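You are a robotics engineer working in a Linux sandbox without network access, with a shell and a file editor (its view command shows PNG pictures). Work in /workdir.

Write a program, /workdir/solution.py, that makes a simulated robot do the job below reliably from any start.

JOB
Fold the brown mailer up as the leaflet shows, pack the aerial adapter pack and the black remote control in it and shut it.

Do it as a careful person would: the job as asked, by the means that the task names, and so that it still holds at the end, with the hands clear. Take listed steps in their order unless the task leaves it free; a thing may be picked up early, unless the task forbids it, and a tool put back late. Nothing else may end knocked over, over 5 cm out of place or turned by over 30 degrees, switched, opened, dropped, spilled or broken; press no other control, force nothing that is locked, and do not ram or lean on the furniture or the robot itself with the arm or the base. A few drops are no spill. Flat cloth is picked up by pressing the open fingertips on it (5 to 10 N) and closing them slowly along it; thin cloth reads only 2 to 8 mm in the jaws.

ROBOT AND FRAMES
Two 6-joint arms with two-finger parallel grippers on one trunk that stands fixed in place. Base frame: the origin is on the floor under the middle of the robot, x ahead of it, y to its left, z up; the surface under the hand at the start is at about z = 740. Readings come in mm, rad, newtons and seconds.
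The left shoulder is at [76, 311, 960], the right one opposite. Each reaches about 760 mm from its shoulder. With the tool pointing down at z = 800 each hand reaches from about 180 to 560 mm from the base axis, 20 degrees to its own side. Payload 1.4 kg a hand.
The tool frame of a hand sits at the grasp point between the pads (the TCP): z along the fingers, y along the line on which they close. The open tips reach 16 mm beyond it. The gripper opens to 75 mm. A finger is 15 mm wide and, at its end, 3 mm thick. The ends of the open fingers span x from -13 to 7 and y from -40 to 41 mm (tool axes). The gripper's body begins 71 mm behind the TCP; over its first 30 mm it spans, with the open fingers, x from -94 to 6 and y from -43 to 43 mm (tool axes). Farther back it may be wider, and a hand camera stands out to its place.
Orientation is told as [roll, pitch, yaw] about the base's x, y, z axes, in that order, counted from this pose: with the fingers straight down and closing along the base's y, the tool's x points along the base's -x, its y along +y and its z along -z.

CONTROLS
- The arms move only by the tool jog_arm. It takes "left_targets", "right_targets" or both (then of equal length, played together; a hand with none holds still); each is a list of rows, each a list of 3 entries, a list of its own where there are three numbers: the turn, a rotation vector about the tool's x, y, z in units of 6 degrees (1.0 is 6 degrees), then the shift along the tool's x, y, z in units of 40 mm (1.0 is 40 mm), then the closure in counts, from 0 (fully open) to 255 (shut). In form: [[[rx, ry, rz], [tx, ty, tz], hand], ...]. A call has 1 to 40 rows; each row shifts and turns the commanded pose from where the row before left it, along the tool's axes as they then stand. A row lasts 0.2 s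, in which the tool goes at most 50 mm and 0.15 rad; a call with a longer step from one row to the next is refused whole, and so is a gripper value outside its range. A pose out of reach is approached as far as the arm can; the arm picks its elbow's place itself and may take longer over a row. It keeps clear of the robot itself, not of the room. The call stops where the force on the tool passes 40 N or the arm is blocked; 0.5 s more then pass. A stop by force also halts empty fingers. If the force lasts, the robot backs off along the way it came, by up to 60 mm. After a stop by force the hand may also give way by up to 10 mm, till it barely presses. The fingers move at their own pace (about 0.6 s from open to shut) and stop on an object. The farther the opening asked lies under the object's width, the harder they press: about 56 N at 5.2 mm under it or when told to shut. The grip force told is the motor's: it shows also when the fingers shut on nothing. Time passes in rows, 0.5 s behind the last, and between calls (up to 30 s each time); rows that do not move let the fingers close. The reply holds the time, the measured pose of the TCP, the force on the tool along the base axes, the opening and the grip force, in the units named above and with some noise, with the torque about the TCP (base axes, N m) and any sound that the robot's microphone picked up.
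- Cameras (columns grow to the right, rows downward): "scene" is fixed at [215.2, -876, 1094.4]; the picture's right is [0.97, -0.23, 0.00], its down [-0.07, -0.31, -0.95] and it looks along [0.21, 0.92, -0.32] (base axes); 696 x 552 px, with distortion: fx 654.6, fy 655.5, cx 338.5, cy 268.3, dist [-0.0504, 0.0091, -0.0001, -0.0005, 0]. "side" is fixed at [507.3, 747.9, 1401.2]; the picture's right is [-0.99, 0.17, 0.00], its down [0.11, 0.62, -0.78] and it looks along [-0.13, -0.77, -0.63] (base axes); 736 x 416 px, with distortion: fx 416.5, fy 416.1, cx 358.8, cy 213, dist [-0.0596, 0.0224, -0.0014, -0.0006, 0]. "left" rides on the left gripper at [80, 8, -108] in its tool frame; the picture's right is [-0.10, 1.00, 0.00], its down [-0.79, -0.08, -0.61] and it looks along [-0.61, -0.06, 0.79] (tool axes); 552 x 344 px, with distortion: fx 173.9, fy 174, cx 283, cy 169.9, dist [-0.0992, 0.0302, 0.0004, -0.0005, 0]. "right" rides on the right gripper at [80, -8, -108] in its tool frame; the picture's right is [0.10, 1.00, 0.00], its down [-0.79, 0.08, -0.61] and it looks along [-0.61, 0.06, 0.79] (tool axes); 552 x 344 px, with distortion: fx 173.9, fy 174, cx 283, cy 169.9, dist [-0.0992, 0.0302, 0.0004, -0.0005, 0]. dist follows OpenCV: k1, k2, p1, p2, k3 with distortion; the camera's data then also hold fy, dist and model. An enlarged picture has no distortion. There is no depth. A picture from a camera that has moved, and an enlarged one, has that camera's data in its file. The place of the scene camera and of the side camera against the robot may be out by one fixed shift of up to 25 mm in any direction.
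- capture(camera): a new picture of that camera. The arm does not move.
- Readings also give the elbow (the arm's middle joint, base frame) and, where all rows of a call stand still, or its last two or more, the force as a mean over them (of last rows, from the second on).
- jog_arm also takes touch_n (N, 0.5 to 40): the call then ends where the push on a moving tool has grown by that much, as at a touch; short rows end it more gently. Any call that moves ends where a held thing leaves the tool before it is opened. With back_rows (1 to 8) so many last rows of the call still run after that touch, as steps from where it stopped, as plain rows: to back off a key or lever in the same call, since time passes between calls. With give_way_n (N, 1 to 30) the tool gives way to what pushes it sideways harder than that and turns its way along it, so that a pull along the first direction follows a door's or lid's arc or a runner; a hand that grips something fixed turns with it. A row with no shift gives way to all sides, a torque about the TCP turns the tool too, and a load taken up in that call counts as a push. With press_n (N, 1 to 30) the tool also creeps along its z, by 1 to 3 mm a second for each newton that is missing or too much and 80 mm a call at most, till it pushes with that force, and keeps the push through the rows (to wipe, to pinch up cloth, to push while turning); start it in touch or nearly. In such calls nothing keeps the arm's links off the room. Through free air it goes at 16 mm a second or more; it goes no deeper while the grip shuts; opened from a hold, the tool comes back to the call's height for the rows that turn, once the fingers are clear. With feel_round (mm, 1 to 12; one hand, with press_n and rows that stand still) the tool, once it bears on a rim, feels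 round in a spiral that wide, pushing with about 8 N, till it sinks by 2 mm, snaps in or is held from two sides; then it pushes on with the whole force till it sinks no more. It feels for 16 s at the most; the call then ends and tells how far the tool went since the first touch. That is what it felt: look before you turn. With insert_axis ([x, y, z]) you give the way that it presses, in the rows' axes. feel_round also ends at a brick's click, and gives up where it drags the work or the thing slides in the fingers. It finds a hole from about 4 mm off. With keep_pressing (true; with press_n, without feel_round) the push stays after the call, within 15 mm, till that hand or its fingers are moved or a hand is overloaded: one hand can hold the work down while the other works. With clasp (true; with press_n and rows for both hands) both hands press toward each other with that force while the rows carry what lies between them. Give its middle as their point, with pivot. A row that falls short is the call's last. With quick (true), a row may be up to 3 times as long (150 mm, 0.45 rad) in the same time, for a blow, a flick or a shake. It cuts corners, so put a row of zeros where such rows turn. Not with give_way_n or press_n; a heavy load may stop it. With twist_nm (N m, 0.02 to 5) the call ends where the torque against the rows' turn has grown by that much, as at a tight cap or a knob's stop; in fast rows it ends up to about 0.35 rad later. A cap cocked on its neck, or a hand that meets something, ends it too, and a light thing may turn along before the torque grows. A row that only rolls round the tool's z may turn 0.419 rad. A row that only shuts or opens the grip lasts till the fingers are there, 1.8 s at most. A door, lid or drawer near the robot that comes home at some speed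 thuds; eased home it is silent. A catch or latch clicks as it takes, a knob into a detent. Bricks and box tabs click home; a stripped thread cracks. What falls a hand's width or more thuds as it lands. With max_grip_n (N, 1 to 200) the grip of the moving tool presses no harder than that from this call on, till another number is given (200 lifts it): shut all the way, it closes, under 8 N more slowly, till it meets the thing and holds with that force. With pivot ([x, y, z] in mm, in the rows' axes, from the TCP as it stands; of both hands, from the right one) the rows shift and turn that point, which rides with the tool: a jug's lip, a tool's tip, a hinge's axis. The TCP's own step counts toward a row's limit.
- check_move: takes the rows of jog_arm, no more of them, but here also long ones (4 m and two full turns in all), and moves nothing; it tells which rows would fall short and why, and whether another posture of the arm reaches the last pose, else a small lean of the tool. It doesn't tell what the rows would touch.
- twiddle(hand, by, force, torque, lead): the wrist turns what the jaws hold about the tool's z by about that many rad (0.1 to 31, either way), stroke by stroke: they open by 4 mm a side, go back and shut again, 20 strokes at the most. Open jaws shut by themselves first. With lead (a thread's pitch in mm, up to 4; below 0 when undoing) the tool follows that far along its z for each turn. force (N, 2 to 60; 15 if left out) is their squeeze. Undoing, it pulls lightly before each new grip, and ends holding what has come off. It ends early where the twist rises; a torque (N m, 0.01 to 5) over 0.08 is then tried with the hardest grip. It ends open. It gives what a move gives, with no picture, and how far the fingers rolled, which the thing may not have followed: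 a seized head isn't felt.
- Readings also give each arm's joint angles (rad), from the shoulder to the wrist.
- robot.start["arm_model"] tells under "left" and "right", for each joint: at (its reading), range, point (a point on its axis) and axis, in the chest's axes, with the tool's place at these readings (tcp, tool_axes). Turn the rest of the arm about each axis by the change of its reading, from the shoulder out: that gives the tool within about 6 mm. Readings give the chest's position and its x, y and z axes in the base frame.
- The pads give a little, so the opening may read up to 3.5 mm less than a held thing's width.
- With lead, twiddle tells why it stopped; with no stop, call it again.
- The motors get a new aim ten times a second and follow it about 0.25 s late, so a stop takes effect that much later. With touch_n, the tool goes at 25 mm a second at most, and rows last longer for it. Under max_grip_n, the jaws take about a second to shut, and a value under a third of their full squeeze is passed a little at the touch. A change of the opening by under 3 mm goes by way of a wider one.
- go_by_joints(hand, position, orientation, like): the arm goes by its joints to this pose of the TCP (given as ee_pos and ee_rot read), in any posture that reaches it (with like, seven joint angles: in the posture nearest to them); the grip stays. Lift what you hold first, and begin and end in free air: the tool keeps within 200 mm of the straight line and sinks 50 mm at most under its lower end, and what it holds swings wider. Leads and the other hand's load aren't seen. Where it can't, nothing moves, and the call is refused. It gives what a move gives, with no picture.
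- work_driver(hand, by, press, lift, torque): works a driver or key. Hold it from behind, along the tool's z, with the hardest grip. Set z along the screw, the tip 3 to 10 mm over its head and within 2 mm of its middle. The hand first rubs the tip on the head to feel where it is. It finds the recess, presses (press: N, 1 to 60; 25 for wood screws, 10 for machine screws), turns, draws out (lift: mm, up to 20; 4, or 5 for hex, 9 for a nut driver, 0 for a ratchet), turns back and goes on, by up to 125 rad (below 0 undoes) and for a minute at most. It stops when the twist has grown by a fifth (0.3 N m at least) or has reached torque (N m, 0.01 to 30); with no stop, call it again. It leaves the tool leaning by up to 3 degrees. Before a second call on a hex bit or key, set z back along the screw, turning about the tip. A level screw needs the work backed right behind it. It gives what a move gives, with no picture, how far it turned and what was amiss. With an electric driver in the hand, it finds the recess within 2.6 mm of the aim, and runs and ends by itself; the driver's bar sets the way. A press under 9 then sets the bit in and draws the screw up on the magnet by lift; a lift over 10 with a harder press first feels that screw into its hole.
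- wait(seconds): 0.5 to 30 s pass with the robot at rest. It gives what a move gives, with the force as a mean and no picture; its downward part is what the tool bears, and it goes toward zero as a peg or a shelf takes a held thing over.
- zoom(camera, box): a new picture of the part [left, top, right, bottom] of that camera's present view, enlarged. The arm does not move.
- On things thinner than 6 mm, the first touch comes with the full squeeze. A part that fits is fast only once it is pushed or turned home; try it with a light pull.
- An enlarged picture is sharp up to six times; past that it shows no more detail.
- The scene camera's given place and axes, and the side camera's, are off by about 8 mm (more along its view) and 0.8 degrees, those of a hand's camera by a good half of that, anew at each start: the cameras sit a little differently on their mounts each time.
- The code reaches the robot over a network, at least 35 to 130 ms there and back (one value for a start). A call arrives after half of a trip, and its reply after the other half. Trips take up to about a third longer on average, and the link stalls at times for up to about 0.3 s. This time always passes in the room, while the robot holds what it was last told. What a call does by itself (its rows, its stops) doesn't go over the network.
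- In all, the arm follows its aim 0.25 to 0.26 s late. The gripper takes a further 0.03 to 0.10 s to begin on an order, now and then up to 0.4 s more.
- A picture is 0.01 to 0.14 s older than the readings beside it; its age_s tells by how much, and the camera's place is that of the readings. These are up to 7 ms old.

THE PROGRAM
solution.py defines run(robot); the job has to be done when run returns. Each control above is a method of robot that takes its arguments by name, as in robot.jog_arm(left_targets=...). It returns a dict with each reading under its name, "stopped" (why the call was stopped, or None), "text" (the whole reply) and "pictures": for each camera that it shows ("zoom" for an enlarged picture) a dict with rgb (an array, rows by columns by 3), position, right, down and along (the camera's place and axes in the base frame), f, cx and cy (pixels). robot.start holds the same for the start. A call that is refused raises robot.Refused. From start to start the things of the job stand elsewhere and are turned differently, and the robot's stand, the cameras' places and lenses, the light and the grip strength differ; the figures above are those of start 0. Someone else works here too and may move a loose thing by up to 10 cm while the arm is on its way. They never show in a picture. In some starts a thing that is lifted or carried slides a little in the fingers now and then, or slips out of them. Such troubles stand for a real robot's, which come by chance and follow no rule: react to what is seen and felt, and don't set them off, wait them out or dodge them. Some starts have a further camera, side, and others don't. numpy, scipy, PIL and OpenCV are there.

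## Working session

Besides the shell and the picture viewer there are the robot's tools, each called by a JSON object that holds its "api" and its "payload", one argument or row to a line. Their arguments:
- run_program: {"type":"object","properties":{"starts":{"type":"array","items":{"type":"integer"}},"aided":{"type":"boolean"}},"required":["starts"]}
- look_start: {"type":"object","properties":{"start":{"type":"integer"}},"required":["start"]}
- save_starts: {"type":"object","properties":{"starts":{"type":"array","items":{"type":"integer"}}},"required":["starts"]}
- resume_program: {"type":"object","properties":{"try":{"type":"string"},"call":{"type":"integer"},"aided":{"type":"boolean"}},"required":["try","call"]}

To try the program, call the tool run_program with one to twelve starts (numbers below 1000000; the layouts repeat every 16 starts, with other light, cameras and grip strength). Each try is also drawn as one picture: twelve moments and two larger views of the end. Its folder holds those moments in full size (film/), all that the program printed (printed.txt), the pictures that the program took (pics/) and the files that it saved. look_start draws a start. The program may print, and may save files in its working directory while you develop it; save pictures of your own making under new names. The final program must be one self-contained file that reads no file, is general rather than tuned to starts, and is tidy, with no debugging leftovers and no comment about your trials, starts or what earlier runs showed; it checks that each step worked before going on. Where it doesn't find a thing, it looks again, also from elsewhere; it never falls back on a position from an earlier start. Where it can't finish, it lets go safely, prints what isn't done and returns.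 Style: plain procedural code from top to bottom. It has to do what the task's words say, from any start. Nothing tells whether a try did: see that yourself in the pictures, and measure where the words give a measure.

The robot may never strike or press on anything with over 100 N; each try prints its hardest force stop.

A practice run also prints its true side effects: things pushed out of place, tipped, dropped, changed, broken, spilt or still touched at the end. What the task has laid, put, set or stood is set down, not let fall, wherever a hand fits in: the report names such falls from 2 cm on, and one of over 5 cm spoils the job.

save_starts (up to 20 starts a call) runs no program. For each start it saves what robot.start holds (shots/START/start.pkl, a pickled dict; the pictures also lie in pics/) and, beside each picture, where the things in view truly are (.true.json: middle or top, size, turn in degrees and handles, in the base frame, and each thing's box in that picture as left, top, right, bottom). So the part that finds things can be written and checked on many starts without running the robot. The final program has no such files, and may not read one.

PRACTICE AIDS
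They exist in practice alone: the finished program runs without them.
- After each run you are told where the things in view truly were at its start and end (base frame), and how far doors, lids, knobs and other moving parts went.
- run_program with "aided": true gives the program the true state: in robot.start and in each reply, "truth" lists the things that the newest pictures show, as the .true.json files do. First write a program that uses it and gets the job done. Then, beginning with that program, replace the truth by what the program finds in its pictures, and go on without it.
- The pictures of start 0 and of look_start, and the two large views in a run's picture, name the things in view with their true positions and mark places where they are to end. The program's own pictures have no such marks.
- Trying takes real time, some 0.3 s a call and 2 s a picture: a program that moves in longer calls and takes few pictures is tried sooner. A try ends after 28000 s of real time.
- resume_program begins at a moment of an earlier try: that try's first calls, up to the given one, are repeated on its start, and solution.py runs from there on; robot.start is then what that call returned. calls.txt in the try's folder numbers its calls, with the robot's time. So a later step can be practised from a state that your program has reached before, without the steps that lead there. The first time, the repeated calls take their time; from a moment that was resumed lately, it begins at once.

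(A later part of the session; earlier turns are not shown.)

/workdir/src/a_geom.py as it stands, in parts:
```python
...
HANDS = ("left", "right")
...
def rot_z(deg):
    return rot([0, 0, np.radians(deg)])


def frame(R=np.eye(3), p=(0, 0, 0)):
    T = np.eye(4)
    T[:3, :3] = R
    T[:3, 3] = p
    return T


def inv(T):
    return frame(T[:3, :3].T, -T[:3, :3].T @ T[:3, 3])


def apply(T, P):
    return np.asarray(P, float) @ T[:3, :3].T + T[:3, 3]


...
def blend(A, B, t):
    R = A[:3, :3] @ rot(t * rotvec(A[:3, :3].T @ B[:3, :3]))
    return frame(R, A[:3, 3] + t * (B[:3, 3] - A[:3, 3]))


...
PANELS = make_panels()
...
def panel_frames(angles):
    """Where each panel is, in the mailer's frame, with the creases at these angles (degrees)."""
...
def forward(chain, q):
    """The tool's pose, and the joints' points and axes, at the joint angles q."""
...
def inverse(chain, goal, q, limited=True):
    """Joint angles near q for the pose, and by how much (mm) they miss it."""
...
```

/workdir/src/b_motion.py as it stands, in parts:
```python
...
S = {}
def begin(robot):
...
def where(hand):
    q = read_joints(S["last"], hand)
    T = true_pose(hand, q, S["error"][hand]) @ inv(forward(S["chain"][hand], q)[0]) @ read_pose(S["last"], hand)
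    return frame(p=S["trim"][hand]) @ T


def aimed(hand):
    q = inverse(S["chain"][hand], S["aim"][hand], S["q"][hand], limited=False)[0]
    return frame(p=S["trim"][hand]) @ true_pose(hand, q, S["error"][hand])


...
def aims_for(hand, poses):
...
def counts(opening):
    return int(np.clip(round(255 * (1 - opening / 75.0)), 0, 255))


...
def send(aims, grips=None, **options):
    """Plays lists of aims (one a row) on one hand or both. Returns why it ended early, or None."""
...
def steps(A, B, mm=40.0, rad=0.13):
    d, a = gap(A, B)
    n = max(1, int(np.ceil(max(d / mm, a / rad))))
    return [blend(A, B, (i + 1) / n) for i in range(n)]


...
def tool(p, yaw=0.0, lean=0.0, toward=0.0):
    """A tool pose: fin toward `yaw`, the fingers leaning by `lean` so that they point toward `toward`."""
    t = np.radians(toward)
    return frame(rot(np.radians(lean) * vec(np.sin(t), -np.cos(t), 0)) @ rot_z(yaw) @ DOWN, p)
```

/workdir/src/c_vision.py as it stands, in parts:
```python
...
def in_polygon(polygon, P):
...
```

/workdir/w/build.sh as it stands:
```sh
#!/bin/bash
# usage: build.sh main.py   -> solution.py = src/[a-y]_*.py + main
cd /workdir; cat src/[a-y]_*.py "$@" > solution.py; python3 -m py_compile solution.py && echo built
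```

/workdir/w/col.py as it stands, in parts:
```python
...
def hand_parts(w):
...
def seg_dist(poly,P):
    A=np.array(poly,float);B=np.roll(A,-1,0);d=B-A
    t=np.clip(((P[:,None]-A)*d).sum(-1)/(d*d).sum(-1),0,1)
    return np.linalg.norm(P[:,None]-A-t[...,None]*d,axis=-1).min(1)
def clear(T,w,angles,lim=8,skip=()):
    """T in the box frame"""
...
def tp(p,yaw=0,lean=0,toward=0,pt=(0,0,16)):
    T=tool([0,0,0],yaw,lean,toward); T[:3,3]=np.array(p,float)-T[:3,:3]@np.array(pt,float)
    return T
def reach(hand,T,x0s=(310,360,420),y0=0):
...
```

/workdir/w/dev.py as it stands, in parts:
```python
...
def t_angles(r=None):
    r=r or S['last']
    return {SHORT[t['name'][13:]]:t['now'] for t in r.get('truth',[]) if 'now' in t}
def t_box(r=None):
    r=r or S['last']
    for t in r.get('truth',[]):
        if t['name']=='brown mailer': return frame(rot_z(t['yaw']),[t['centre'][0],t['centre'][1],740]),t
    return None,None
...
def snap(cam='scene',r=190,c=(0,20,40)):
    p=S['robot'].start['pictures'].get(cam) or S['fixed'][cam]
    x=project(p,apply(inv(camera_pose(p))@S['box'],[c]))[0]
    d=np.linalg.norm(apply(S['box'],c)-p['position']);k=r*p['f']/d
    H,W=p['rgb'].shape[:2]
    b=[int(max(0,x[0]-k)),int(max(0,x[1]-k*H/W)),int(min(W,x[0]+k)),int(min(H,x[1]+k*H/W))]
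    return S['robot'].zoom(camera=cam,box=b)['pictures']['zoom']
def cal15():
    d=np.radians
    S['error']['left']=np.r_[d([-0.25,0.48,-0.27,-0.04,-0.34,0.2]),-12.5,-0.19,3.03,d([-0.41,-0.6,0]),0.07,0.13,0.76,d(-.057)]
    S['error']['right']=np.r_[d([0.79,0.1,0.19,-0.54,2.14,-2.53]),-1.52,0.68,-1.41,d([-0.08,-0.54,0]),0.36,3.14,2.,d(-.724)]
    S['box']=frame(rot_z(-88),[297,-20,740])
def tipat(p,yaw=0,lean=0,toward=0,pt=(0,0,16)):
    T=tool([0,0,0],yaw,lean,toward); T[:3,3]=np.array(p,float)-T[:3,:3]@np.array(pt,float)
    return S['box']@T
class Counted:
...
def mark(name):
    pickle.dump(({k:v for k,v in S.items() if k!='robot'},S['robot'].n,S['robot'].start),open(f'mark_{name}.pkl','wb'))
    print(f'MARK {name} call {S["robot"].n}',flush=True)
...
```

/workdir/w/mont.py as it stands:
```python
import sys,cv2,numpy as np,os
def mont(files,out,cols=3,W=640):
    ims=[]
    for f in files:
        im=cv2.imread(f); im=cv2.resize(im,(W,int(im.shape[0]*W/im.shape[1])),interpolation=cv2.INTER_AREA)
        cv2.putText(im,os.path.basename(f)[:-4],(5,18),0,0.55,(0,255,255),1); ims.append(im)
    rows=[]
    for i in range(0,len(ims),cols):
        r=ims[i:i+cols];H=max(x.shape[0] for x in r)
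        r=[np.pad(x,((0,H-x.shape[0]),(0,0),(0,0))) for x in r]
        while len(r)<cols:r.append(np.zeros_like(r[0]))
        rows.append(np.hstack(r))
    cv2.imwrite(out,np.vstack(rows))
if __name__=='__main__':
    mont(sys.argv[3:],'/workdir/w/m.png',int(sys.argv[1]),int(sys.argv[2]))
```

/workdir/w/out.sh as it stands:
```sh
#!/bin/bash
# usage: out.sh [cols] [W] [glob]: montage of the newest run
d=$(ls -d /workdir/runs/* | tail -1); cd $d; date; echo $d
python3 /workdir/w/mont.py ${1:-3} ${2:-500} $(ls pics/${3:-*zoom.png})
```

```bash
cd /workdir; cat >> w/dev.py <<'EOF'
def go(mm=30.,opens=None,rad=.13,**kw):
    paths={h:kw.pop(h) for h in HANDS if h in kw}
    n=max(len(p) for p in paths.values());at={h:aimed(h) for h in paths};out={h:[] for h in paths}
    for i in range(n):
        to={h:p[min(i,len(p)-1)] for h,p in paths.items()}
        k=max(len(steps(at[h],to[h],mm,rad)) for h in paths)
        for h in paths: out[h]+=[blend(at[h],to[h],(j+1)/k) for j in range(k)]
        at=to
    return send({h:aims_for(h,out[h]) for h in paths},{h:[counts(o)] for h,o in (opens or {}).items()},**kw)
def lg(t,pts={}):
    r=S['last'];o=f"{t} t={r['time_s']}"
    if r['stopped']:o+=' STOP '+str(r['stopped'])
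    for k,v in r.items():
        if 'out of reach' in k or 'sound' in k or 'hear' in k: o+=f' [{k}: {v}]'
    for h in HANDS:
        w=inv(S['box'])@where(h)
        o+=f" {h[0].upper()}{np.round(apply(w,pts.get(h,(0,0,16)))).astype(int)}F{np.round(np.array(r[h+'_wrist_force'])@S['box'][:3,:3]).astype(int)}w{r[h+'_width']:.0f}"
    b,t=t_box()
    if t: o+=f" box{[int(x) for x in t['centre']]},{t['yaw']:.0f},{t.get('tilt')} "+' '.join(f"{k.replace(' ear','E')}={v:.0f}" for k,v in sorted(t_angles().items()) if abs(v)>1.5)
    print(o,flush=True)
def rebox():
    b,t=t_box()
    if b is not None: S['box']=b
EOF
cat > w/t1.py <<'EOF'
exec(open('/workdir/w/col.py').read())
for p,yaw,lean,tw in [((-45,5,3),0,40,30),((-45,5,3),0,45,45),((-45,-5,3),20,45,50),((-40,5,3),-30,45,50),((-40,5,3),-45,45,60),((-40,5,3),60,45,60),((-50,-10,3),-30,50,40)]:
    T=tp(p,yaw,lean,tw)
    print(p,yaw,lean,tw,reach('left',T))
    for a in (90,115,125,135): print('    ',a,clear(T,0,{'back':a},skip=('floor','table')))
print('pusher')
for lean,tw,yaw in ((50,180,90),(50,190,100)):
  for a in (10,30,60,90,110,130,150,172):
    r=47;p=(72,56.5+r*np.cos(np.radians(a))+6,1.5+r*np.sin(np.radians(a)))
    T=tp(p,yaw,lean,tw);print(a,reach('right',T),clear(T,0,{'back':a}))
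EOF
python3 w/t1.py
```

```text
(-45, 5, 3) 0 40 30 310:28(j3) x214..328 360:37(j3) x264..378 420:50(j3) x324..438
     90 {}
     115 {'f+/lid': 3.2, 'body/lid': -42.4, 'body/wing-': -22.1, 'cyl/lid': 3.0, 'cyl/tuck': 5.7, 'cyl/wing-': 2.9}
     125 {'f+/lid': -54.0, 'f+/wing-': -1.2, 'f-/lid': 3.9, 'body/lid': -39.1, 'body/tuck': 5.7, 'body/wing-': -22.9, 'cyl/lid': -3.3, 'cyl/tuck': -12.2, 'cyl/wing-': -18.9, 'cam/wing-': 5.4}
     135 {'f+/back': 5.2, 'f+/lid': -49.1, 'f+/wing-': -15.9, 'f-/lid': -49.3, 'f-/wing-': 4.1, 'body/lid': -36.4, 'body/tuck': -5.2, 'body/wing-': -22.9, 'cyl/lid': -6.3, 'cyl/tuck': -5.2, 'cyl/wing-': -15.6, 'cam/wing-': -12.9}
(-45, 5, 3) 0 45 45 310:23(j3) x176..319 360:31(j3) x226..369 420:42(j3) x286..429
     90 {}
     115 {}
     125 {'f+/lid': -0.5, 'body/lid': -37.9, 'body/tuck': 3.8, 'body/wing-': -23.9, 'cyl/lid': 2.1, 'cyl/tuck': 2.2, 'cyl/wing-': 4.8}
     135 {'f+/lid': -54.2, 'f+/wing-': -13.9, 'f-/lid': -0.8, 'body/lid': -36.5, 'body/tuck': -1.7, 'body/wing-': -25.7, 'cyl/lid': -2.6, 'cyl/tuck': -18.8, 'cyl/wing-': -12.1, 'cam/wing-': 4.7}
(-45, -5, 3) 20 45 50 310:23(j3) x171..308 360:31(j3) x221..358 420:42(j3) x281..418
     90 {}
     115 {'body/lid': -30.6, 'body/tuck': 6.2}
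     125 {'f+/lid': -54.3, 'body/lid': -35.5, 'body/tuck': 3.0, 'body/wing-': -6.4, 'cyl/lid': 0.7, 'cyl/tuck': 1.3, 'cyl/wing-': 4.9}
     135 {'f+/lid': -54.6, 'f+/wing-': 1.7, 'f-/lid': -54.6, 'body/lid': -33.8, 'body/tuck': -6.5, 'body/wing-': -25.2, 'cyl/lid': 2.6, 'cyl/tuck': -26.0, 'cyl/wing-': -7.9}
(-40, 5, 3) -30 45 50 310:23(j3) x151..322 360:29(j3) x201..372 420:39(j6) x261..432
     90 {}
     115 {}
     125 {'body/lid': 1.0, 'body/wing-': 2.3}
     135 {'f+/lid': -1.3, 'f+/wing-': 7.0, 'body/lid': -40.3, 'body/tuck': 3.9, 'body/wing-': -4.4, 'cyl/lid': 0.7, 'cyl/tuck': -16.5, 'cyl/wing-': 7.9, 'cam/wing-': 0.3}
(-40, 5, 3) -45 45 60 310:25(j3) x133..321 360:31(j6) x183..371 420:24(j6) x243..431
     90 {}
     115 {'cam/wing-': 1.9}
     125 {'cam/wing-': -11.7}
     135 {'f+/lid': 3.5, 'body/lid': -43.0, 'cam/wing-': -7.5}
(-40, 5, 3) 60 45 60 310:27(j3) x145..341 360:35(j3) x195..391 420:47(j3) x255..451
     90 {}
     115 {'f+/lid': -45.2, 'f-/lid': -53.7, 'body/lid': -40.0, 'body/wing-': -11.2, 'cyl/lid': 6.5}
     125 {'f+/back': 3.8, 'f+/lid': -38.4, 'f+/wing-': 4.3, 'f-/back': 7.9, 'f-/lid': -53.9, 'body/lid': -43.0, 'body/wing-': -20.1, 'cyl/lid': -13.4, 'cyl/tuck': -20.9, 'cyl/wing-': -12.8}
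     135 {'f+/back': -3.2, 'f+/lid': -33.0, 'f+/wing-': -1.8, 'f-/back': 1.2, 'f-/lid': -54.2, 'body/lid': -42.6, 'body/wing-': -25.2, 'cyl/lid': -13.8, 'cyl/tuck': -21.1, 'cyl/wing-': -12.7}
(-50, -10, 3) -30 50 40 310:14(j3) x144..318 360:21(j3) x194..368 420:32(j3) x254..428
     90 {}
     115 {}
     125 {}
     135 {'body/lid': -16.4, 'body/tuck': 4.5, 'body/wing-': -23.0}
pusher
10 310:40(j5) x313..513 360:39(j5) x363..563 420:39(j5) x423..623 {'f+/back': -16.4, 'f+/lid': -0.9, 'f+/wing+': 1.9, 'f-/table': np.float64(7.4), 'f-/back': -16.6, 'f-/lid': -3.1, 'f-/back ear+': 3.3, 'f-/wing+': -1.1}
30 310:40(j5) x307..507 360:39(j5) x357..557 420:39(j5) x417..617 {'f+/back': -16.3, 'f+/lid': -6.0, 'f+/back ear+': 6.0, 'f+/wing+': -25.3, 'f-/back': -16.9, 'f-/lid': -0.7, 'f-/back ear+': 0.6, 'f-/wing+': -22.7, 'body/wing+': 6.3}
60 310:40(j5) x290..490 360:39(j5) x340..540 420:39(j5) x400..600 {'f+/back': -16.2, 'f+/lid': -0.3, 'f+/back ear+': 2.7, 'f+/wing+': -26.4, 'f-/back': -17.1, 'f-/lid': 3.7, 'f-/back ear+': -2.3, 'f-/wing+': -4.6, 'body/wing+': -13.8}
90 310:40(j5) x266..466 360:40(j5) x316..516 420:39(j5) x376..576 {'f+/back': -1.0, 'f+/lid': 0.0, 'f+/back ear+': 1.7, 'f+/wing+': -1.0, 'f-/back': -1.0, 'f-/lid': 5.8, 'f-/back ear+': -1.0, 'f-/wing+': -1.0, 'body/wing+': -1.5}
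110 310:40(j5) x250..450 360:40(j5) x300..500 420:39(j5) x360..560 {'f+/back': -1.4, 'f+/lid': 3.6, 'f+/back ear+': 3.4, 'f+/wing+': 4.5, 'f-/back': -1.3, 'f-/lid': 6.5, 'f-/back ear+': 0.8, 'f-/wing+': 5.6}
130 310:40(j5) x236..436 360:40(j5) x286..486 420:39(j5) x346..546 {'f+/back': -1.1, 'f+/back ear+': 7.1, 'f-/back': -16.5, 'f-/back ear+': 2.7}
150 310:40(j5) x226..426 360:40(j5) x276..476 420:39(j5) x336..536 {'f+/back': -1.2, 'f-/back': -18.2, 'f-/back ear+': 4.4}
172 310:41(j5) x220..420 360:40(j5) x270..470 420:39(j5) x330..530 {'f+/floor': 5.0, 'f+/back': -1.4, 'f-/table': np.float64(5.7), 'f-/floor': 2.7, 'f-/back': -18.2, 'f-/back ear+': 5.0}
10 310:38(j5) x328..531 360:38(j5) x378..581 420:miss13(j4) x438..641 {'f+/back': -16.3, 'f+/lid': -1.0, 'f+/wing+': 3.8, 'f-/table': np.float64(7.4), 'f-/back': -16.3, 'f-/lid': -6.0, 'f-/back ear+': 3.7, 'f-/wing+': -1.5}
30 310:38(j5) x322..525 360:38(j5) x372..575 420:miss2(j4) x432..635 {'f+/back': -16.2, 'f+/lid': -6.5, 'f+/back ear+': 6.0, 'f+/wing+': -26.5, 'f-/back': -16.2, 'f-/lid': -1.2, 'f-/back ear+': 1.1, 'f-/wing+': -26.5, 'body/wing+': -1.2}
60 310:38(j5) x305..508 360:38(j5) x355..558 420:25(j4) x415..618 {'f+/back': -16.1, 'f+/lid': -0.4, 'f+/back ear+': 2.5, 'f+/wing+': -25.5, 'f-/back': -16.1, 'f-/lid': 3.9, 'f-/back ear+': -2.8, 'f-/wing+': -6.3, 'body/wing+': -17.5}
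90 310:38(j5) x281..484 360:38(j5) x331..534 420:34(j4) x391..594 {'f+/back': -1.5, 'f+/lid': 1.0, 'f+/back ear+': 1.5, 'f+/wing+': 0.5, 'f-/back': -1.5, 'f-/lid': 6.4, 'f-/back ear+': 1.2, 'f-/wing+': 3.0, 'body/wing+': 5.4}
110 310:38(j5) x265..468 360:38(j5) x315..518 420:38(j5) x375..578 {'f+/back': -1.4, 'f+/lid': 5.3, 'f+/back ear+': 5.5, 'f+/wing+': 6.6, 'f-/back': -1.4, 'f-/back ear+': 3.4}
130 310:38(j5) x251..454 360:38(j5) x301..504 420:38(j5) x361..564 {'f+/back': -1.2, 'f-/back': -16.2, 'f-/back ear+': 4.4}
150 310:38(j5) x241..444 360:38(j5) x291..494 420:38(j5) x351..554 {'f+/back': -1.3, 'f-/back': -18.1, 'f-/back ear+': 4.9}
172 310:38(j5) x235..438 360:38(j5) x285..488 420:38(j5) x345..548 {'f+/floor': 5.0, 'f+/back': -1.4, 'f-/table': np.float64(5.7), 'f-/floor': 2.7, 'f-/back': -19.2, 'f-/back ear+': 4.8}
```

```bash
cd /workdir; cat > w/e3.py <<'EOF'
def run(robot):
    robot=Counted(robot);begin(robot);cal15()
    send({'left':steps(S['aim']['left'],tool([300,150,900],-60)),'right':steps(S['aim']['right'],tool([300,-220,900],45))},{'left':[255],'right':[counts(40)]})
    S['last0']=robot.capture(camera='right')
    pt=(0,-20,16);o=(90,50,180,pt)
    def pol(r,a): return (90+r*np.cos(np.radians(a)),90,1.5+r*np.sin(np.radians(a)))
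    go(left=[tipat((-60,90,25),0,20,0),tipat((-60,90,-30),0,20,0)],right=[tipat((155,90,40),*o),tipat((152,90,15),*o)]);lg('hold')
    go(right=[tipat((150,90,-3),*o),tipat((128,90,-3),*o)]+[tipat(pol(38,a),*o) for a in range(10,71,10)]+[tipat(pol(34,80),*o)],mm=8);lg('ear',{'right':pt})
    mark('ear')
    H=(-30,50,40)
    go(left=[tipat((-60,90,30),0,20,0),tipat((-50,-5,30),*H),tipat((-50,-5,-30),*H)],right=[tipat((160,100,30),*o),tipat((160,100,10),90,55,180)],opens={'right':0});lg('hold2')
    snap()
    go(right=[tipat((150,100,1),90,55,180),tipat((100,100,1),90,55,180),tipat((70,100,1),90,55,180)],mm=12);lg('wedge')
    snap()
    def push(a,u=70,r=45):
        lean=np.interp(a,[10,40,90,130],[55,70,70,45])
        return tipat((u,56.5+r*np.cos(np.radians(a))+6*np.sin(np.radians(a)),1.5+r*np.sin(np.radians(a))),90,lean,180)
    for A in ([10,20,30],[45,60],[75,90],[105,120,130]):
        go(right=[push(a) for a in A],mm=12);lg(f'a{A[-1]}');snap()
    mark('up')
    go(right=[push(a,85) for a in (115,100,85,70)],mm=12);lg('rel');snap()
    go(left=[tipat((-50,-5,30),*H),tipat((-190,0,40),*H),tipat((-190,0,25),90,0,0),tipat((-190,0,-35),90,0,0)],opens={'left':40});lg('hold3');snap()
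    for A in ([80,95,110],[125,140],[155,165,175]):
        go(right=[push(a,np.interp(a,[95,125],[75,30])) for a in A],mm=12);lg(f'a{A[-1]}');snap()
    go(right=[push(a,np.interp(a,[95,125],[75,30])) for a in range(160,70,-15)]+[push(70,150)],mm=15);lg('rel');snap()
    mark('back')
EOF
w/build.sh w/dev.py w/e3.py
```

```text
built
```

{"api": "run_program", "payload": {
  "starts": [15],
  "aided": true
}}

```text
start 15: the program crashed; ended at 22 s after 18 calls; force stops 1, the hardest at 40 N; side effects: none; picture: runs/013_start15/film.png
truly, at the start (base frame, mm): brown mailer middle [297.0, -20.0, 741.0], turned -88.0 degrees; aerial adapter pack middle [283.0, -416.0, 750.0], turned 65.0 degrees; brown mailer inside top [301.0, -20.0, 743.0], turned -88.0 degrees; black remote control middle [354.0, 287.0, 749.0], turned -84.0 degrees; brown mailer right inner wall middle [306.0, -214.0, 741.0], turned to 0.0 degrees (shut 90.0, open 0.0); brown mailer right wall top middle [304.0, -179.0, 741.0], turned to 0.0 degrees (shut 90.0, open 0.0); brown mailer right outer wall middle [303.0, -145.0, 741.0], turned to -0.0 degrees (shut 90.0, open 0.0); brown mailer left outer wall middle [292.0, 105.0, 741.0], turned to -0.0 degrees (shut 90.0, open 0.0); brown mailer left wall top middle [290.0, 140.0, 741.0], turned to 0.0 degrees (shut 90.0, open 0.0); brown mailer right back ear middle [389.0, -131.0, 741.0], turned to 0.0 degrees (shut 90.0, open 0.0); brown mailer left back ear middle [379.0, 99.0, 741.0], turned to 0.0 degrees (shut 90.0, open 0.0); brown mailer left inner wall middle [289.0, 174.0, 741.0], turned to 0.0 degrees (shut 90.0, open 0.0); brown mailer right front ear middle [216.0, -138.0, 741.0], turned to -0.0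 degrees (shut 90.0, open 0.0); brown mailer left front ear middle [206.0, 91.0, 741.0], turned to -0.0 degrees (shut 90.0, open 0.0); brown mailer back wall middle [385.0, -16.0, 741.0], turned to -0.0 degrees (shut 90.0, open 0.0); brown mailer left lid wing middle [467.0, 93.0, 741.0], turned to 0.0 degrees (shut 90.0, open 0.0)
truly, at the end (base frame, mm): brown mailer middle [245.0, 36.0, 742.0], turned -93.0 degrees; aerial adapter pack middle [283.0, -416.0, 750.0], turned 65.0 degrees; brown mailer inside top [249.0, 36.0, 743.0], turned -93.0 degrees; black remote control middle [354.0, 287.0, 749.0], turned -84.0 degrees; brown mailer back wall middle [333.0, 32.0, 742.0], turned to 0.0 degrees (shut 90.0, open 0.0); brown mailer right lid wing middle [415.0, -78.0, 742.0], turned to 0.2 degrees (shut 90.0, open 0.0); brown mailer right back ear middle [326.0, -80.0, 753.0], turned to 28.1 degrees (shut 90.0, open 0.0); brown mailer left back ear middle [337.0, 147.0, 742.0], turned to 0.7 degrees (shut 90.0, open 0.0); brown mailer front wall middle [158.0, 40.0, 741.0], turned to -0.0 degrees (shut 90.0, open 0.0); brown mailer left outer wall middle [251.0, 161.0, 742.0], turned to 0.6 degrees (shut 90.0, open 0.0); brown mailer right outer wall middle [239.0, -89.0, 742.0], turned to 0.1 degrees (shut 90.0, open 0.0); brown mailer lid middle [420.0, 28.0, 741.0], turned to -0.0 degrees (shut 90.0, open 0.0); brown mailer right wall top middle [238.0, -124.0, 742.0], turned to -0.0 degrees (shut 90.0, open 0.0); brown mailer right inner wall middle [236.0, -158.0, 742.0], turned to -0.0 degrees (shut 90.0, open 0.0); brown mailer left wall top middle [253.0, 196.0, 742.0], turned to 1.2 degrees (shut 90.0, open 0.0); brown mailer left front ear middle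 [164.0, 155.0, 742.0], turned to 1.1 degrees (shut 90.0, open 0.0)
truly, parts that move: brown mailer right inner wall turns from 90 (shut) to 0 (open) degrees: 0 at the start, 0 to 0 on the way, -0 at the end; brown mailer right wall top turns from 90 (shut) to 0 (open) degrees: 0 at the start, 0 to 0 on the way, -0 at the end; brown mailer right outer wall turns from 90 (shut) to 0 (open) degrees: -0 at the start, -0 to 0.1 on the way, 0.1 at the end; brown mailer left outer wall turns from 90 (shut) to 0 (open) degrees: -0 at the start, -0 to 2.4 on the way, 0.6 at the end; brown mailer left wall top turns from 90 (shut) to 0 (open) degrees: 0 at the start, 0 to 1.2 on the way, 1.2 at the end; brown mailer right back ear turns from 90 (shut) to 0 (open) degrees: 0 at the start, 0 to 36.8 on the way, 28.1 at the end; brown mailer left back ear turns from 90 (shut) to 0 (open) degrees: 0 at the start, 0 to 0.8 on the way, 0.7 at the end; brown mailer left inner wall turns from 90 (shut) to 0 (open) degrees: 0 at the start, 0 to 0 on the way, -0 at the end
hold t=5.6 L[-58  90   3]F[-6 -6 20]w0 R[140  91  31]F[0 0 0]w40 box[297, -20, 742],-88,0 
ear t=9.2 L[-59  90   3]F[-4 -5 19]w0 R[129  96  28]F[15  0  6]w40 box[297, -20, 742],-88,0 backE+=30
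MARK ear call 4
hold2 t=12.1 [left hand out of reach, approached as far as the arm can: row 11 (row 11: the arm would meet the robot's body; short by 23.0 mm and 0.0 rad)] L[-49  -5  24]F[0 0 1]w0 R[159 101  12]F[-1  0 -1]w0 box[298, -19, 742],-87,0 backE+=28
wedge t=14.0 STOP stopped in row 6 (right hand): the force on the tool passed its limit at 40 N (the readings are from after the stop); the commanded pose is now the measured one L[-49  -5  24]F[ 0  0 -1]w0 R[127 103   5]F[ 0  2 -1]w0 box[298, -18, 742],-87,0 backE+=28
a30 t=16.1 L[-49  -5  24]F[0 0 0]w0 R[ 74 100  20]F[ 0 -1  1]w0 box[288, 15, 745],-85,2 backE+=36
a60 t=17.3 L[-49  -5  24]F[-1  0  0]w0 R[74 83 31]F[ 0  1 -1]w0 box[276, 18, 751],-87,4 backE+=35 outer-=2
a90 t=18.4 L[-49  -5  24]F[0 1 1]w0 R[74 61 37]F[ 0  1 -2]w0 box[261, 22, 754],-90,5 backE+=35 outer-=2
a130 t=20.1 L[-49  -5  24]F[0 0 0]w0 R[74 32 29]F[ 0 -1 -1]w0 box[241, 34, 751],-94,4 backE+=37 outer-=2
MARK up call 16
rel t=21.9 L[-49  -5  24]F[ 0  0 -1]w0 R[87 77 41]F[-1 -1  2]w0 box[245, 36, 742],-93,0 backE+=28
Traceback (most recent call last):
  File "solution.py", line 482, in run
    go(left=[tipat((-50,-5,30),*H),tipat((-190,0,40),*H),tipat((-190,0,25),90,0,0),tipat((-190,0,-35),90,0,0)],opens={'left':40});lg('hold3');snap()
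    ~~^^^^^^^^^^^^^^^^^^^^^^^^^^^^^^^^^^^^^^^^^^^^^^^^^^^^^^^^^^^^^^^^^^^^^^^^^^^^^^^^^^^^^^^^^^^^^^^^^^^^^^^^^^^^^^^^^^^^^^^^^^^
  File "solution.py", line 446, in go
    return send({h:aims_for(h,out[h]) for h in paths},{h:[counts(o)] for h,o in (opens or {}).items()},**kw)
                   ~~~~~~~~^^^^^^^^^^
  File "solution.py", line 239, in aims_for
    raise Trouble(f"the {hand} hand does not reach {np.round(T[:3, 3])}")
<run_path>.Trouble: the left hand does not reach [282. 151. 788.]
```

```bash
cd /workdir; w/out.sh 4 480
```

```text
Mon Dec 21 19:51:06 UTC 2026
/workdir/runs/013_start15
```

View /workdir/w/m.png

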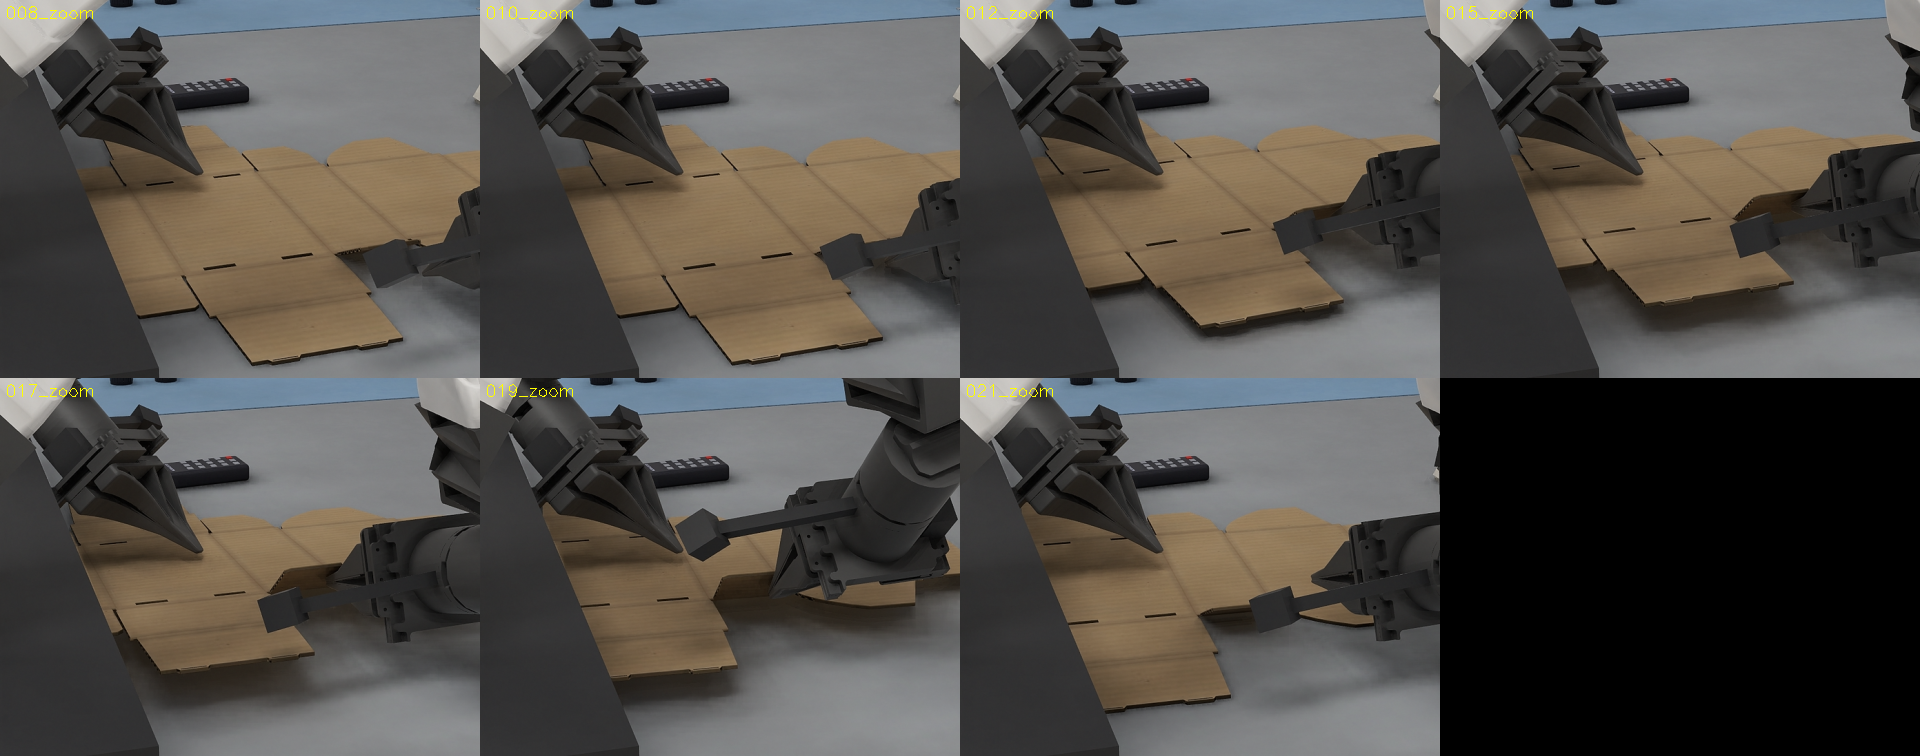

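```bash
cd /workdir; cat >> w/col.py <<'EOF'
def solve(hand,W):
    ch=S['chain'][hand];best=None
    for q6 in (0,1.5,-1.5):
        q=S['q'][hand].copy();q[5]=q6;q[0]=np.arctan2(W[1,3]-ch['point'][0][1],W[0,3]-76);q[4]=np.pi/2
        q,m=inverse(ch,W,q)
        mar=np.degrees(np.minimum(q-ch['range'][:,0],ch['range'][:,1]-q))
        k=(round(m,1),-mar.min())
        if best is None or k<best[0]: best=(k,q,mar.argmin()+1)
    return best
def armclear(hand,B,T,angles):
    """joint margin, min x of hand, clearance of arm links (centre line distance) to panels"""
    k,q,j=solve(hand,B@T)
    _,P,_=forward(S['chain'][hand],q)
    pts=np.vstack([np.linspace(P[i],P[i+1],12) for i in (2,3,4)])
    W=apply(inv(B),pts);F=panel_frames(angles);best=(1e9,'')
    for n,(_,_,_,poly) in PANELS.items():
        L=apply(inv(F[n]),W);ins=in_polygon(poly,L[:,:2]);d=np.where(ins,abs(L[:,2]),np.hypot(L[:,2],seg_dist(poly,L[:,:2])))
        best=min(best,(round(d.min()),n))
    hp=apply(B@T,np.vstack(list(hand_parts(0).values())))
    return (f"miss{k[0]:.0f}" if k[0]>.5 else f"{-k[1]:.0f}")+f"(j{j}) x{hp[:,0].min():.0f} w{P[3:5,0].min():.0f} arm{best}"
def boxat(x,y,vdir): return frame(rot_z(vdir-90),[x,y,740])
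EOF
cat > w/t1.py <<'EOF'
exec(open('/workdir/w/col.py').read())
print(S['chain']['left']['point'],S['chain']['left']['axis'],S['chain']['left']['tool'])
for vd in (90,75,60,45):
  for p,yaw,lean,tw in [((-60,22,3),0,10,90),((-50,22,3),0,25,25),((-30,22,3),0,20,90),((-40,22,3),0,35,20)]:
    T=tp(p,yaw,lean,tw)
    print(vd,p,yaw,lean,tw,[armclear('left',boxat(x,-30,vd),T,{'back':89}) for x in (365,430)],clear(T,0,{'back':89,'front':140},skip=('floor',)))
EOF
python3 w/t1.py
```

```text
[[  60.   300.   919.1]
 [  76.8  289.1  960. ]
 [ 150.7  241.1 1208.8]
 [ 362.1  103.7 1216.6]
 [ 395.2   82.3 1142.6]
 [ 362.1  103.9 1107.3]] [[ 0.   0.  -1. ]
 [ 0.5  0.8  0. ]
 [ 0.5  0.8  0. ]
 [ 0.5  0.8  0. ]
 [ 0.8 -0.5 -0. ]
 [-0.  -0.   1. ]] [[ -1.   -0.    0.  318.2]
 [ -0.    1.    0.  104.3]
 [ -0.    0.   -1.  976.3]
 [  0.    0.    0.    1. ]]
90 (-60, 22, 3) 0 10 90 ["32(j4) x199 w355 arm(64, 'lid')", "22(j4) x264 w420 arm(57, 'tuck')"] {'f+/table': np.float64(3.0), 'f-/table': np.float64(2.5), 'f-/front': 7.8, 'body/lid': 7.4}
90 (-50, 22, 3) 0 25 25 ["53(j4) x157 w283 arm(67, 'lid')", "50(j4) x222 w345 arm(67, 'lid')"] {'f+/table': np.float64(0.5), 'f-/table': np.float64(-0.0), 'f-/front': 4.2, 'body/wing-': 7.5}
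90 (-30, 22, 3) 0 20 90 ["12(j4) x229 w392 arm(56, 'tuck')", "miss18(j4) x294 w443 arm(14, 'tuck')"] {'f+/table': np.float64(3.0), 'f-/table': np.float64(2.0), 'f-/front': -0.7}
90 (-40, 22, 3) 0 35 20 ["54(j5) x152 w259 arm(70, 'lid')", "55(j5) x217 w319 arm(70, 'lid')"] {'f+/table': np.float64(-0.5), 'f-/table': np.float64(-1.1), 'f-/front': -0.1}
75 (-60, 22, 3) 0 10 90 ["36(j4) x198 w352 arm(64, 'lid')", "27(j4) x263 w416 arm(64, 'lid')"] {'f+/table': np.float64(3.0), 'f-/table': np.float64(2.5), 'f-/front': 7.8, 'body/lid': 7.4}
75 (-50, 22, 3) 0 25 25 ["64(j4) x160 w277 arm(67, 'lid')", "61(j4) x225 w338 arm(67, 'lid')"] {'f+/table': np.float64(0.5), 'f-/table': np.float64(-0.0), 'f-/front': 4.2, 'body/wing-': 7.5}
75 (-30, 22, 3) 0 20 90 ["19(j4) x220 w378 arm(73, 'tuck')", "miss5(j3) x285 w437 arm(44, 'tuck')"] {'f+/table': np.float64(3.0), 'f-/table': np.float64(2.0), 'f-/front': -0.7}
75 (-40, 22, 3) 0 35 20 ["57(j5) x155 w251 arm(70, 'lid')", "60(j5) x220 w310 arm(70, 'lid')"] {'f+/table': np.float64(-0.5), 'f-/table': np.float64(-1.1), 'f-/front': -0.1}
60 (-60, 22, 3) 0 10 90 ["39(j4) x208 w349 arm(64, 'lid')", "31(j4) x273 w413 arm(64, 'lid')"] {'f+/table': np.float64(3.0), 'f-/table': np.float64(2.5), 'f-/front': 7.8, 'body/lid': 7.4}
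60 (-50, 22, 3) 0 25 25 ["63(j3) x175 w277 arm(67, 'lid')", "70(j4) x240 w338 arm(67, 'lid')"] {'f+/table': np.float64(0.5), 'f-/table': np.float64(-0.0), 'f-/front': 4.2, 'body/wing-': 7.5}
60 (-30, 22, 3) 0 20 90 ["27(j4) x222 w363 arm(89, 'lid')", "14(j4) x287 w427 arm(85, 'tuck')"] {'f+/table': np.float64(3.0), 'f-/table': np.float64(2.0), 'f-/front': -0.7}
60 (-40, 22, 3) 0 35 20 ["54(j3) x171 w250 arm(70, 'lid')", "65(j3) x236 w309 arm(70, 'lid')"] {'f+/table': np.float64(-0.5), 'f-/table': np.float64(-1.1), 'f-/front': -0.1}
45 (-60, 22, 3) 0 10 90 ["43(j4) x229 w347 arm(64, 'lid')", "35(j4) x294 w411 arm(64, 'lid')"] {'f+/table': np.float64(3.0), 'f-/table': np.float64(2.5), 'f-/front': 7.8, 'body/lid': 7.4}
45 (-50, 22, 3) 0 25 25 ["59(j3) x203 w282 arm(67, 'lid')", "72(j3) x268 w344 arm(67, 'lid')"] {'f+/table': np.float64(0.5), 'f-/table': np.float64(-0.0), 'f-/front': 4.2, 'body/wing-': 7.5}
45 (-30, 22, 3) 0 20 90 ["35(j4) x233 w348 arm(89, 'lid')", "27(j4) x298 w412 arm(89, 'lid')"] {'f+/table': np.float64(3.0), 'f-/table': np.float64(2.0), 'f-/front': -0.7}
45 (-40, 22, 3) 0 35 20 ["50(j3) x199 w257 arm(70, 'lid')", "62(j3) x264 w317 arm(70, 'lid')"] {'f+/table': np.float64(-0.5), 'f-/table': np.float64(-1.1), 'f-/front': -0.1}
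```

```bash
cd /workdir
cat w/e1.py; python3 w/mont.py 3 620 $(ls runs/007_start15/pics/0[0-9][1-9]_{left,right}.png | awk 'NR%2==1' | head -9)
```

```text
import pickle,time
def run(robot):
    begin(robot); rng=np.random.default_rng(1)
    data=[]
    send({'left':steps(S['aim']['left'],tool([280,330,930],0))})
    for hand,s in (('right',1),('left',-1)):
        P=[(350,-100,880,0,0,0),(350,-100,800,0,0,0),(350,0,790,90,0,0),(300,-150,790,90,0,0),(300,-150,790,90,30,90),(320,-100,790,0,35,90),
           (300,0,790,0,30,0),(300,0,790,-50,0,0),(380,0,790,140,0,0),(420,-60,800,90,25,0),(280,-60,800,90,25,180),(330,-50,790,45,40,45),(330,-50,790,45,20,225),(350,-100,800,0,0,0)]
        for x,y,z,yaw,lean,to in P:
            g=tool([x,s*y,z],s*yaw,lean,s*to)
            t=time.time()
            st=send({hand:steps(S['aim'][hand],g)+[g]})
            r=S['last']
            pic=robot.capture(camera=hand)['pictures'][hand]
            data.append((hand,g,{k:v for k,v in r.items() if k!='pictures'},pic))
            print(hand,st,np.round(read_pose(r,hand)[:3,3]-g[:3,3],1),np.round(np.degrees(gap(read_pose(r,hand),g)[1]),1),r[hand+'_wrist_force'],round(time.time()-t,1))
        send({hand:steps(S['aim'][hand],tool([280,-330*s,930],0))})
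    pickle.dump((data,robot.start),open('cal.pkl','wb'))
```

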